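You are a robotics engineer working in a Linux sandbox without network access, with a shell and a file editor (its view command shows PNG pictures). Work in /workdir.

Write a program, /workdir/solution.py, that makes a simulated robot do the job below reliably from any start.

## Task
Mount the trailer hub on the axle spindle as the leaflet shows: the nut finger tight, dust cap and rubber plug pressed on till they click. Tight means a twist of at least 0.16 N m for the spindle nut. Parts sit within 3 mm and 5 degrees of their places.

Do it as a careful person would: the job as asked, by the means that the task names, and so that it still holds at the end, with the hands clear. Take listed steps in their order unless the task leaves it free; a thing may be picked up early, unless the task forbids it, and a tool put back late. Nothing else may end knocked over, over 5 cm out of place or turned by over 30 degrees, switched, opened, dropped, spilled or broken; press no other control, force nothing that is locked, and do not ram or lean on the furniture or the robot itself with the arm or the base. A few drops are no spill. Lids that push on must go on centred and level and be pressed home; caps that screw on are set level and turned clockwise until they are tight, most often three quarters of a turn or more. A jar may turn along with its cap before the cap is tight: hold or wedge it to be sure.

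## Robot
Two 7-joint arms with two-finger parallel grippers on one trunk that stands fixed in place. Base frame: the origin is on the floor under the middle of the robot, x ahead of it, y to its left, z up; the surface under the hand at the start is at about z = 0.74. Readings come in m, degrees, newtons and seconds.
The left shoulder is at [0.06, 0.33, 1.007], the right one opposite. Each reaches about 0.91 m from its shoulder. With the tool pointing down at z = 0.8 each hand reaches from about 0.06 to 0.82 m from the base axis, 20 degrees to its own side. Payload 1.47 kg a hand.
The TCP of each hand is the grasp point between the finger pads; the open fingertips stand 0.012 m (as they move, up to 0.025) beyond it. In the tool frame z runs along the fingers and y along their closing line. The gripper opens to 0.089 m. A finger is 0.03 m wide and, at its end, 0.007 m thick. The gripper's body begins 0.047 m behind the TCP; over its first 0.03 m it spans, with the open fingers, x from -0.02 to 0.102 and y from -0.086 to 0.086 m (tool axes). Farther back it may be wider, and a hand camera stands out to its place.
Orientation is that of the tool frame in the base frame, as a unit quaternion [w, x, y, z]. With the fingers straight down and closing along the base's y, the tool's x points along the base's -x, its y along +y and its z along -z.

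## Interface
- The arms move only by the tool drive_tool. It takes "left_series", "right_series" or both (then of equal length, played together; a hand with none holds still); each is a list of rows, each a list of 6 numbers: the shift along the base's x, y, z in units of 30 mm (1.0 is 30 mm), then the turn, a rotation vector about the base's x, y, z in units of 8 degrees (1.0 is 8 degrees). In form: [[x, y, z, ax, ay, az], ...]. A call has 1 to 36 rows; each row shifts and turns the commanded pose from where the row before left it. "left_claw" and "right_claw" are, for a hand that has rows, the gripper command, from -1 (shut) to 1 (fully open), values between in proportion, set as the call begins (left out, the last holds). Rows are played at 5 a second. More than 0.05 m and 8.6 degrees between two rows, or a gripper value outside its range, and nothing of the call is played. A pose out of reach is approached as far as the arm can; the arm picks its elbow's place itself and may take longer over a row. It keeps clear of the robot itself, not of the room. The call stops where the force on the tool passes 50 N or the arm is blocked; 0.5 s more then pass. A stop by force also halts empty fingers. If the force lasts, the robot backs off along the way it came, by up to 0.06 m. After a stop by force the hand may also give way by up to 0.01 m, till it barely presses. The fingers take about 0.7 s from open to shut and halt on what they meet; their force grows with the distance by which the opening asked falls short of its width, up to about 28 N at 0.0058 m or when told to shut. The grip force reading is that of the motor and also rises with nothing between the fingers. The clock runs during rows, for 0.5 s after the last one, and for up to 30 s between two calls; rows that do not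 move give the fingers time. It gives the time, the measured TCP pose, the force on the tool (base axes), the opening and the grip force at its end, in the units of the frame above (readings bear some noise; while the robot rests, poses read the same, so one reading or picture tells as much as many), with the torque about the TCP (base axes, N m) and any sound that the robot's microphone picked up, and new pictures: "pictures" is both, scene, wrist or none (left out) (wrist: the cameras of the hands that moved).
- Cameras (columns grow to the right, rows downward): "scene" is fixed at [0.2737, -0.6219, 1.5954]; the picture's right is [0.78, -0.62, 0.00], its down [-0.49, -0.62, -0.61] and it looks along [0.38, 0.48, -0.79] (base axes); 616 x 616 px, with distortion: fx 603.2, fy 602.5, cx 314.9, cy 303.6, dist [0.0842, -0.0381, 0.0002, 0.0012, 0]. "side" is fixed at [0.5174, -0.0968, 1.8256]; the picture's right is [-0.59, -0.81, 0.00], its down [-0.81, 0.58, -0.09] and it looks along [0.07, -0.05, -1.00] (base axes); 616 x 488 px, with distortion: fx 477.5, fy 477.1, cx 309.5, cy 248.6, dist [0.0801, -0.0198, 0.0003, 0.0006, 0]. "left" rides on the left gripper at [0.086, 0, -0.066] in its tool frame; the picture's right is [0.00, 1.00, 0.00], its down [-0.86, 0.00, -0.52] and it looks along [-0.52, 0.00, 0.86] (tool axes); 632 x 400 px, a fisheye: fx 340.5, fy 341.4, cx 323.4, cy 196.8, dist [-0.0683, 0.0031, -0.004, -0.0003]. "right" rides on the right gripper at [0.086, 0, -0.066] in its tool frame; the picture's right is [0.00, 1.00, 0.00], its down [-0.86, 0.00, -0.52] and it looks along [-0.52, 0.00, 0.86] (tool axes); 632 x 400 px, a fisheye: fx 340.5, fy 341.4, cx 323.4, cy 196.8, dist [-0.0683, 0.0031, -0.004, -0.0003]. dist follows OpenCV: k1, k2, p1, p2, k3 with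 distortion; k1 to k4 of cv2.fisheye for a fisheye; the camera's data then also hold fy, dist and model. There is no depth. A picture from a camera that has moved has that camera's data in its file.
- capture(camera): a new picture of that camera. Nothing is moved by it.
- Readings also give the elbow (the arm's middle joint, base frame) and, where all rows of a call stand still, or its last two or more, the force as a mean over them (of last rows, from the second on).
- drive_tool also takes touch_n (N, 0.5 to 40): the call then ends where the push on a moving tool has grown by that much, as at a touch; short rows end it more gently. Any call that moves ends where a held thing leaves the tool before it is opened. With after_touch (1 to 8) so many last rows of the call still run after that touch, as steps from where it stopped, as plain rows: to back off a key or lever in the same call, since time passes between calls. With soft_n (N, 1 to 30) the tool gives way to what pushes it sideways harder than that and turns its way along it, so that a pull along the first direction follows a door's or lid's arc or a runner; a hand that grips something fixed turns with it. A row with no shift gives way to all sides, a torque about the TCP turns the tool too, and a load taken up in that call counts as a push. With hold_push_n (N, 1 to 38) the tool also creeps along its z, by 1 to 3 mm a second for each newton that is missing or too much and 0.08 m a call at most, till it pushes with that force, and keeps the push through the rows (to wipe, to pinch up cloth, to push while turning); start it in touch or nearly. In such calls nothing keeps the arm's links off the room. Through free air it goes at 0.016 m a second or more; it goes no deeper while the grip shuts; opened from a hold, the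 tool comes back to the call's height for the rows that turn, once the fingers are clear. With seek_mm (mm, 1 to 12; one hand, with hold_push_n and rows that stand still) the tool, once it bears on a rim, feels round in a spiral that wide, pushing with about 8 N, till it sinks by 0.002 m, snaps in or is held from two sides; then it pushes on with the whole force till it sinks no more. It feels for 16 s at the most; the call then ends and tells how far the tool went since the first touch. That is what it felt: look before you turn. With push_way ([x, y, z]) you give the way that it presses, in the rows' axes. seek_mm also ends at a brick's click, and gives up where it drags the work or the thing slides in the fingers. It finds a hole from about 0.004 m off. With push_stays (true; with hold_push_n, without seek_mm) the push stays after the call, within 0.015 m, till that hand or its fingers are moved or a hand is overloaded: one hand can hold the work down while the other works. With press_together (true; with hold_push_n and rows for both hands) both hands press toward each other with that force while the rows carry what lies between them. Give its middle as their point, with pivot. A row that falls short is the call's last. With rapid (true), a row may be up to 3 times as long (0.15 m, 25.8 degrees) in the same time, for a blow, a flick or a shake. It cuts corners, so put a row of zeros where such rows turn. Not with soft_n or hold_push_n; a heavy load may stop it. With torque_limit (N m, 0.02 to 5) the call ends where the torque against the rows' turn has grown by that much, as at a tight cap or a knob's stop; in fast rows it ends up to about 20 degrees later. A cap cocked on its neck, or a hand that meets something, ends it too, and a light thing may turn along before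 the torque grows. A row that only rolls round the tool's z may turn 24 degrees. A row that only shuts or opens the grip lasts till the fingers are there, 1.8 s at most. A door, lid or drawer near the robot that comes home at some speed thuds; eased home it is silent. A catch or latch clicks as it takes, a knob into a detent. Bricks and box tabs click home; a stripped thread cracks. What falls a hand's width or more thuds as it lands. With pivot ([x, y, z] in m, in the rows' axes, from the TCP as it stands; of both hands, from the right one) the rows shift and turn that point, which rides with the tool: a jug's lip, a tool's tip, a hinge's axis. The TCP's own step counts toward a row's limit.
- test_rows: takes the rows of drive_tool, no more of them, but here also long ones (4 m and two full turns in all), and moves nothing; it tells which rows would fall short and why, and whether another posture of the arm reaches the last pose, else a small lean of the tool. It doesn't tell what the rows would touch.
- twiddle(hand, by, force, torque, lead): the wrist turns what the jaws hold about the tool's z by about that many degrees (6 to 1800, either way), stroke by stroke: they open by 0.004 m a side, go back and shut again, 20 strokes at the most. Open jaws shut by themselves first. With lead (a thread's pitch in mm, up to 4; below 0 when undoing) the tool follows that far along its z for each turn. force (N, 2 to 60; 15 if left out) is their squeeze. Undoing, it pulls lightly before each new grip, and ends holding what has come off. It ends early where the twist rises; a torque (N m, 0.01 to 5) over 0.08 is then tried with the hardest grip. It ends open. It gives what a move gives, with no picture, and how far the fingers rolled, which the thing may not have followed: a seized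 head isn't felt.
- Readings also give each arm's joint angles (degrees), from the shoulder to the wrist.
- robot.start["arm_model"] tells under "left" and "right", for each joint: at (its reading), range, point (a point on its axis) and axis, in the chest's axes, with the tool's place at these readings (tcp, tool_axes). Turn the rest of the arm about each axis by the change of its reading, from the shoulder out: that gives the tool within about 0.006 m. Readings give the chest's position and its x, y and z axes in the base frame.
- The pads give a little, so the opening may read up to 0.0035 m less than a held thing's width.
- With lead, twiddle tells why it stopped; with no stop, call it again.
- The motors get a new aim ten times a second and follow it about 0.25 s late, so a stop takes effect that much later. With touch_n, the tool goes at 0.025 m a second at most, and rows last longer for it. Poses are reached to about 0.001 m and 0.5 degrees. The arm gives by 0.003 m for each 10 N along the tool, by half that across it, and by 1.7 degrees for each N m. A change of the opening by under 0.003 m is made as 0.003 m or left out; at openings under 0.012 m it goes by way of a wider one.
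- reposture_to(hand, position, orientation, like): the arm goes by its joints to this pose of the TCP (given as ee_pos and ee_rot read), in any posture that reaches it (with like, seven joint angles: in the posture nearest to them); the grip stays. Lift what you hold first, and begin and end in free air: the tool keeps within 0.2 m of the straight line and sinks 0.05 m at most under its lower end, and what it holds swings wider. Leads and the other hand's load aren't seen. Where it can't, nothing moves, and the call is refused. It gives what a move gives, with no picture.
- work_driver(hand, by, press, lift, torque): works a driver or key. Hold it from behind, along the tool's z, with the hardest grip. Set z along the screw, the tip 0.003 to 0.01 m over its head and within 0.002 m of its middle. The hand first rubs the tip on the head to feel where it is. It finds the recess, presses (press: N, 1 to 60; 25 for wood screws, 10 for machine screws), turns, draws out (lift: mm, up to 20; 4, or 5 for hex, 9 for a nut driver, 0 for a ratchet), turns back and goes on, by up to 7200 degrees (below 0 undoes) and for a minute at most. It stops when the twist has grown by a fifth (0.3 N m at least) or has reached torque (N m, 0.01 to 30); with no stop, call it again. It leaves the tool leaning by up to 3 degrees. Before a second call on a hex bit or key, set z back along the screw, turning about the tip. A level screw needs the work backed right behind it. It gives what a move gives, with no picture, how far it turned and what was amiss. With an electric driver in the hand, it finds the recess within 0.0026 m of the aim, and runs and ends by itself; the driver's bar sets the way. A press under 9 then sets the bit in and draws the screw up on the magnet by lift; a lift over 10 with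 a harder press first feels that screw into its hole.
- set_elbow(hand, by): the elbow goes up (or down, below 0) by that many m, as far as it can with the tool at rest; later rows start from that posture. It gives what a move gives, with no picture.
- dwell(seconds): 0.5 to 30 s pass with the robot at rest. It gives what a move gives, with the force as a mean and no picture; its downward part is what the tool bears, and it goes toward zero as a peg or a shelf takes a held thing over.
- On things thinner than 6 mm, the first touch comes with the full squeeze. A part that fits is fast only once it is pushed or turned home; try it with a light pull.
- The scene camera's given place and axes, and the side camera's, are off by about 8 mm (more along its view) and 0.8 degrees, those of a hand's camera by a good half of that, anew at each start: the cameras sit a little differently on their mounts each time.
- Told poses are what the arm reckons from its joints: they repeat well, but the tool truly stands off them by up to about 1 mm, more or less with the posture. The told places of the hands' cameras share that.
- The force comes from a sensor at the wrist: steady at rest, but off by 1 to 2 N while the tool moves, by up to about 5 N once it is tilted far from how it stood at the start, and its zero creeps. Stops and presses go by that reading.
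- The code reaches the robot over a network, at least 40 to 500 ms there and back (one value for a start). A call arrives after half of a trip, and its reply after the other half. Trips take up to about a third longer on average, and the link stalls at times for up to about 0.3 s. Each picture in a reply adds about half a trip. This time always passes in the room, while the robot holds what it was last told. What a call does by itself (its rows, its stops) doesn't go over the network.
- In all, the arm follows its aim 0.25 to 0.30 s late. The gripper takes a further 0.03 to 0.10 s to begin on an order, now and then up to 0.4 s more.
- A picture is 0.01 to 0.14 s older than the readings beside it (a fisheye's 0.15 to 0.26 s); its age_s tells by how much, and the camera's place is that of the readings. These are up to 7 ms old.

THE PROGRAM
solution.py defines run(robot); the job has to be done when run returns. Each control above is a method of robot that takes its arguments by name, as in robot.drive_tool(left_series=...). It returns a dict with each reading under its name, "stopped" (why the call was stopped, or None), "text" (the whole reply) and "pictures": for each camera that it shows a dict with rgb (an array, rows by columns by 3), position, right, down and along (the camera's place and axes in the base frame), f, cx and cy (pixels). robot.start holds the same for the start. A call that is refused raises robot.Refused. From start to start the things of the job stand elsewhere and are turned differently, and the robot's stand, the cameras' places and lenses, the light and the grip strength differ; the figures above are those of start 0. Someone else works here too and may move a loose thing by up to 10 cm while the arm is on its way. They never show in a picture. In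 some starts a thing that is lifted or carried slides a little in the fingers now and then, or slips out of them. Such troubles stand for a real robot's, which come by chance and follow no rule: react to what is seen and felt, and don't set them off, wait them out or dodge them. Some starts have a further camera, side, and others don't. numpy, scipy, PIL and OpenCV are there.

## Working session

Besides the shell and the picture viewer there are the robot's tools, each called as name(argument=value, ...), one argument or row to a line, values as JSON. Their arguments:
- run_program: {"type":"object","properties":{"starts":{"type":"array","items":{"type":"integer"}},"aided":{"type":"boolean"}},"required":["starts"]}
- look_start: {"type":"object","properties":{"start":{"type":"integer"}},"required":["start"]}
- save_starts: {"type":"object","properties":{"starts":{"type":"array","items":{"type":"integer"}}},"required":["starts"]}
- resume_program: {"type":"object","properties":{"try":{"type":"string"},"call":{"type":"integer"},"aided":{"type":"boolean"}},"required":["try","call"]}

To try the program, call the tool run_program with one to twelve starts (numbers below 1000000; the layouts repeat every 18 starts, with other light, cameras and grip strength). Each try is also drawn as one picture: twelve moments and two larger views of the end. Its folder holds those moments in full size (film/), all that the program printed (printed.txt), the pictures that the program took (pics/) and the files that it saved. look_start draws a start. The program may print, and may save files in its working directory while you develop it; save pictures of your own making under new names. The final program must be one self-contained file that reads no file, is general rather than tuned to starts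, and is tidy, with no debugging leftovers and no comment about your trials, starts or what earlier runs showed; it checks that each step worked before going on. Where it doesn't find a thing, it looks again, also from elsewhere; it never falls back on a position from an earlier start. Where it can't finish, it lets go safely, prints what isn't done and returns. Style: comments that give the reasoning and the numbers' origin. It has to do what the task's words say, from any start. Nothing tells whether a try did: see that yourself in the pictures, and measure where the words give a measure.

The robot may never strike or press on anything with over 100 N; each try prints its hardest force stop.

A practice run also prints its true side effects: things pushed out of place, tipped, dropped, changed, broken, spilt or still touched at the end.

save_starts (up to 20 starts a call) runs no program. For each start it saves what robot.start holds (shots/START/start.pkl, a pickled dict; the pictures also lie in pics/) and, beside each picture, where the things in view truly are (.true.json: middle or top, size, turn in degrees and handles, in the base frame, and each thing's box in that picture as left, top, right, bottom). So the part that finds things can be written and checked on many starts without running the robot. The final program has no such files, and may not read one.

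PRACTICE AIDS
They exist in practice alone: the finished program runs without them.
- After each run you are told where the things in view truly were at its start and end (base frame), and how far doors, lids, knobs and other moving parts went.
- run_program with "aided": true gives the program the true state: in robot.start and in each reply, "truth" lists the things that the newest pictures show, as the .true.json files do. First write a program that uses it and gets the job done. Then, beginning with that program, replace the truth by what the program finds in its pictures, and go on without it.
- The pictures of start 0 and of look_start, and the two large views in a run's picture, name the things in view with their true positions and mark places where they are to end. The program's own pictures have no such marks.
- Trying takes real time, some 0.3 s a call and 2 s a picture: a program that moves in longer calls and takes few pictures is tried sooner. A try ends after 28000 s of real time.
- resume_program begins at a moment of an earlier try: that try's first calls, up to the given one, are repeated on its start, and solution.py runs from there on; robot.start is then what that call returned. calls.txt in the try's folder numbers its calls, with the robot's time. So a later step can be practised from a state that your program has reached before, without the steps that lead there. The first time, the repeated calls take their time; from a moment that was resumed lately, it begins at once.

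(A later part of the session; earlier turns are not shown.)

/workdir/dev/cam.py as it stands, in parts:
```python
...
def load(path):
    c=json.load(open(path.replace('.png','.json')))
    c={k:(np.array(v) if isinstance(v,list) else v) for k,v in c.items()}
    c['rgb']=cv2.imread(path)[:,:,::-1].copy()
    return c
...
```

View /workdir/runs/056_start317/film.png

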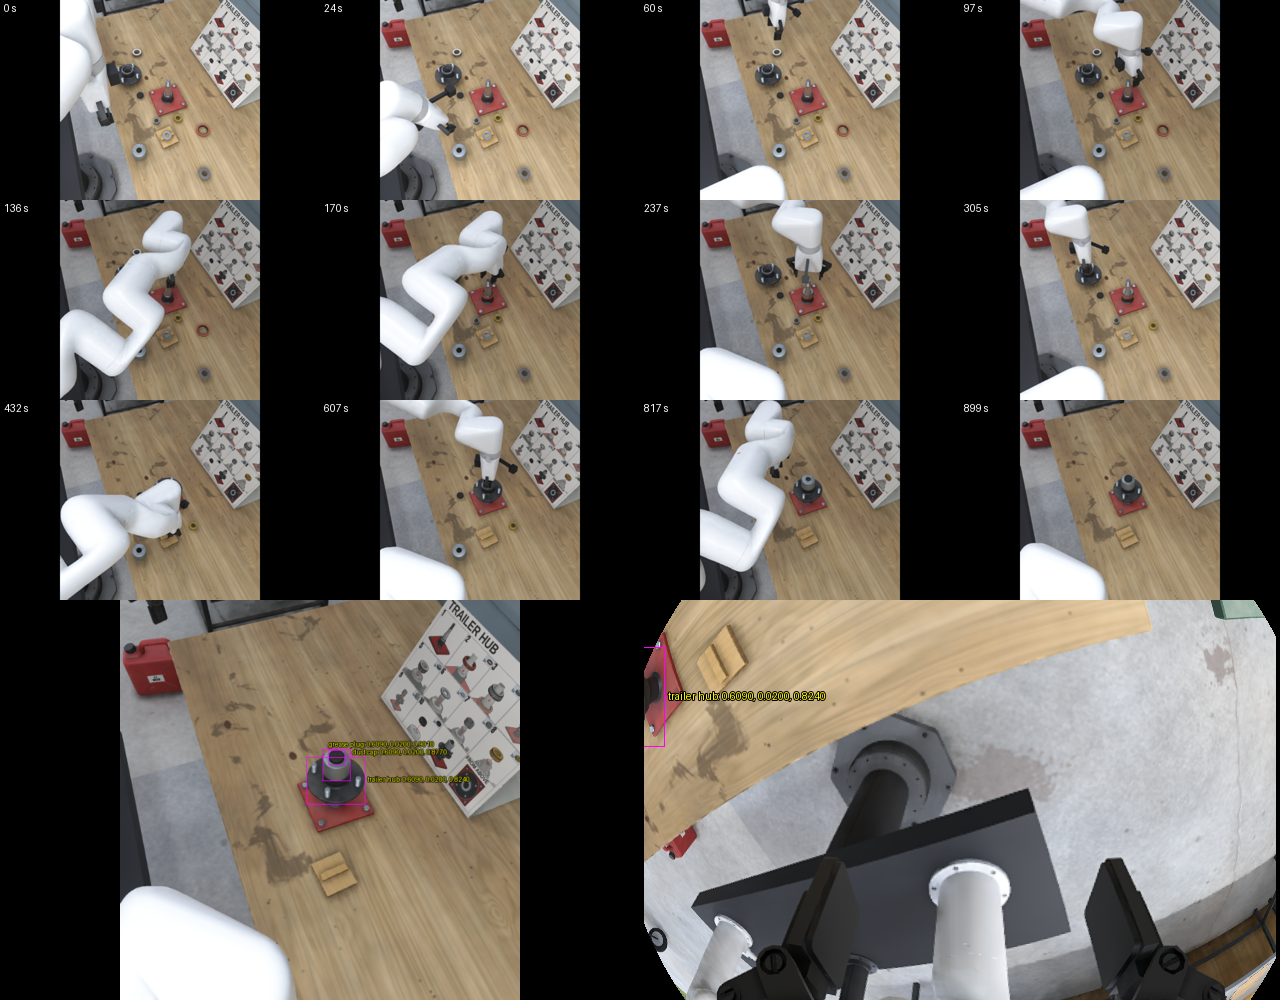

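```bash
cd /workdir; cat > /tmp/seq2.py <<'EOF'
import glob,json,numpy as np,cv2
# every close look before a grip, and what followed it: a search sweep, or the look at the held part
ims=[]
for d in sorted(glob.glob('/workdir/runs/05[56]_*')):
    fs=sorted((f for f in glob.glob(d+'/pics/*.json') if '/000_' not in f and 'true' not in f),key=lambda f:int(f.split('/')[-1].split('_')[0]))
    P=[(int(f.split('/')[-1].split('_')[0]),np.array(json.load(open(f))['position'])*1000,f[:-5]+'.png') for f in fs]
    ev=[]
    for i in range(17,len(P)):
        n,p,f=P[i]
        if np.linalg.norm((p[0],abs(p[1]),p[2])-np.array((381,76,1050)))<6:
            m,q,g=P[i-1]
            if q[2]<930:
                nxt=next(e for e in P[i:] if e[1][2]<930)
                ev.append('close look %d, sweep %d (+%d)'%(m,n,n-m))
                for h in(g,nxt[2]):
                    im=cv2.resize(cv2.imread(h),None,fx=.4,fy=.4,interpolation=cv2.INTER_AREA); cv2.putText(im,d[-3:]+' '+h.split('/')[-1][:-4],(4,14),0,.45,(0,0,255),1); ims.append(im)
            else: ev.append('sweep %d'%n)
    print(d[-3:],len(P),ev)
while len(ims)%6: ims.append(ims[0]*0)
cv2.imwrite('/workdir/v/slips.png',np.vstack([np.hstack(ims[i:i+6]) for i in range(0,len(ims),6)]))
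EOF
python3 /tmp/seq2.py
```

```text
300 72 []
301 72 []
302 72 []
303 125 ['close look 93, sweep 97 (+4)', 'close look 151, sweep 164 (+13)', 'sweep 200', 'close look 466, sweep 480 (+14)']
304 108 ['close look 170, sweep 184 (+14)', 'sweep 217', 'close look 336, sweep 349 (+13)']
305 68 []
306 72 []
307 72 []
308 88 ['close look 250, sweep 264 (+14)']
309 88 ['close look 95, sweep 111 (+16)']
310 73 []
311 72 []
312 85 ['close look 315, sweep 327 (+12)']
313 74 []
314 84 ['close look 120, sweep 123 (+3)']
315 72 []
316 86 ['close look 140, sweep 144 (+4)']
317 74 []
```

View /workdir/v/slips.png

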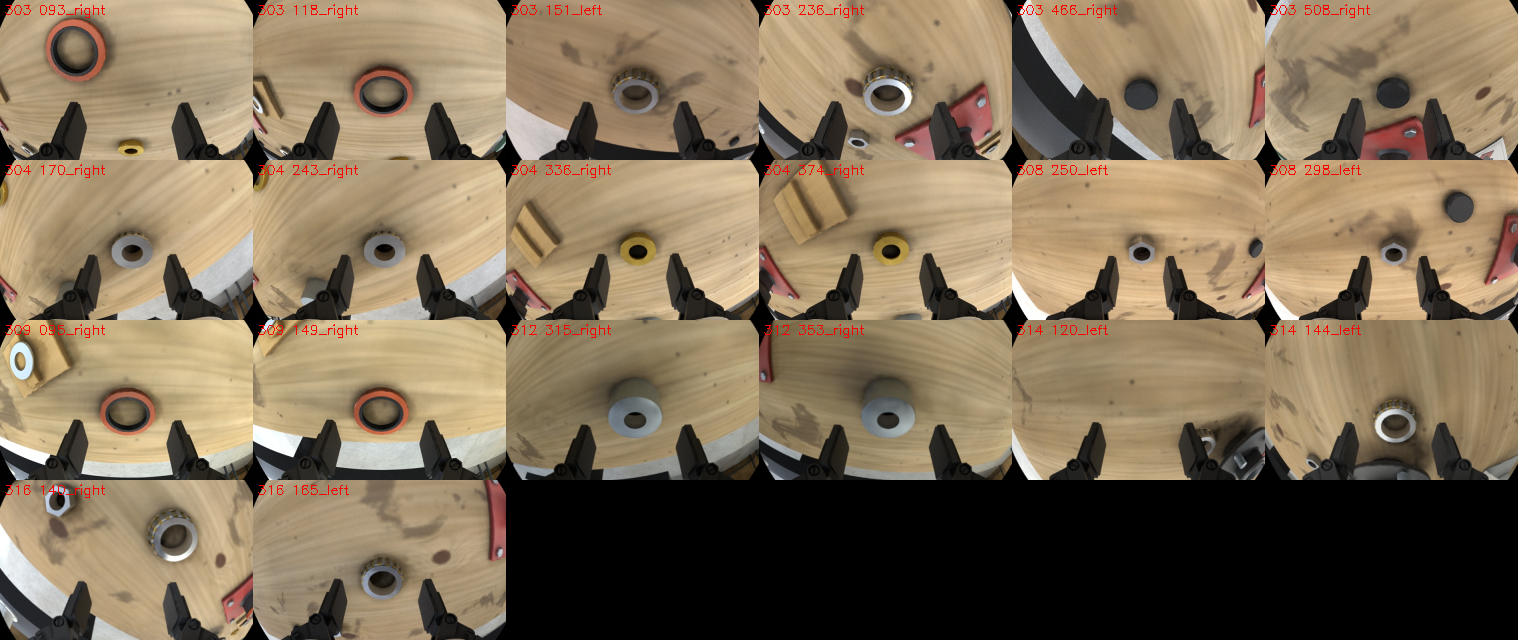

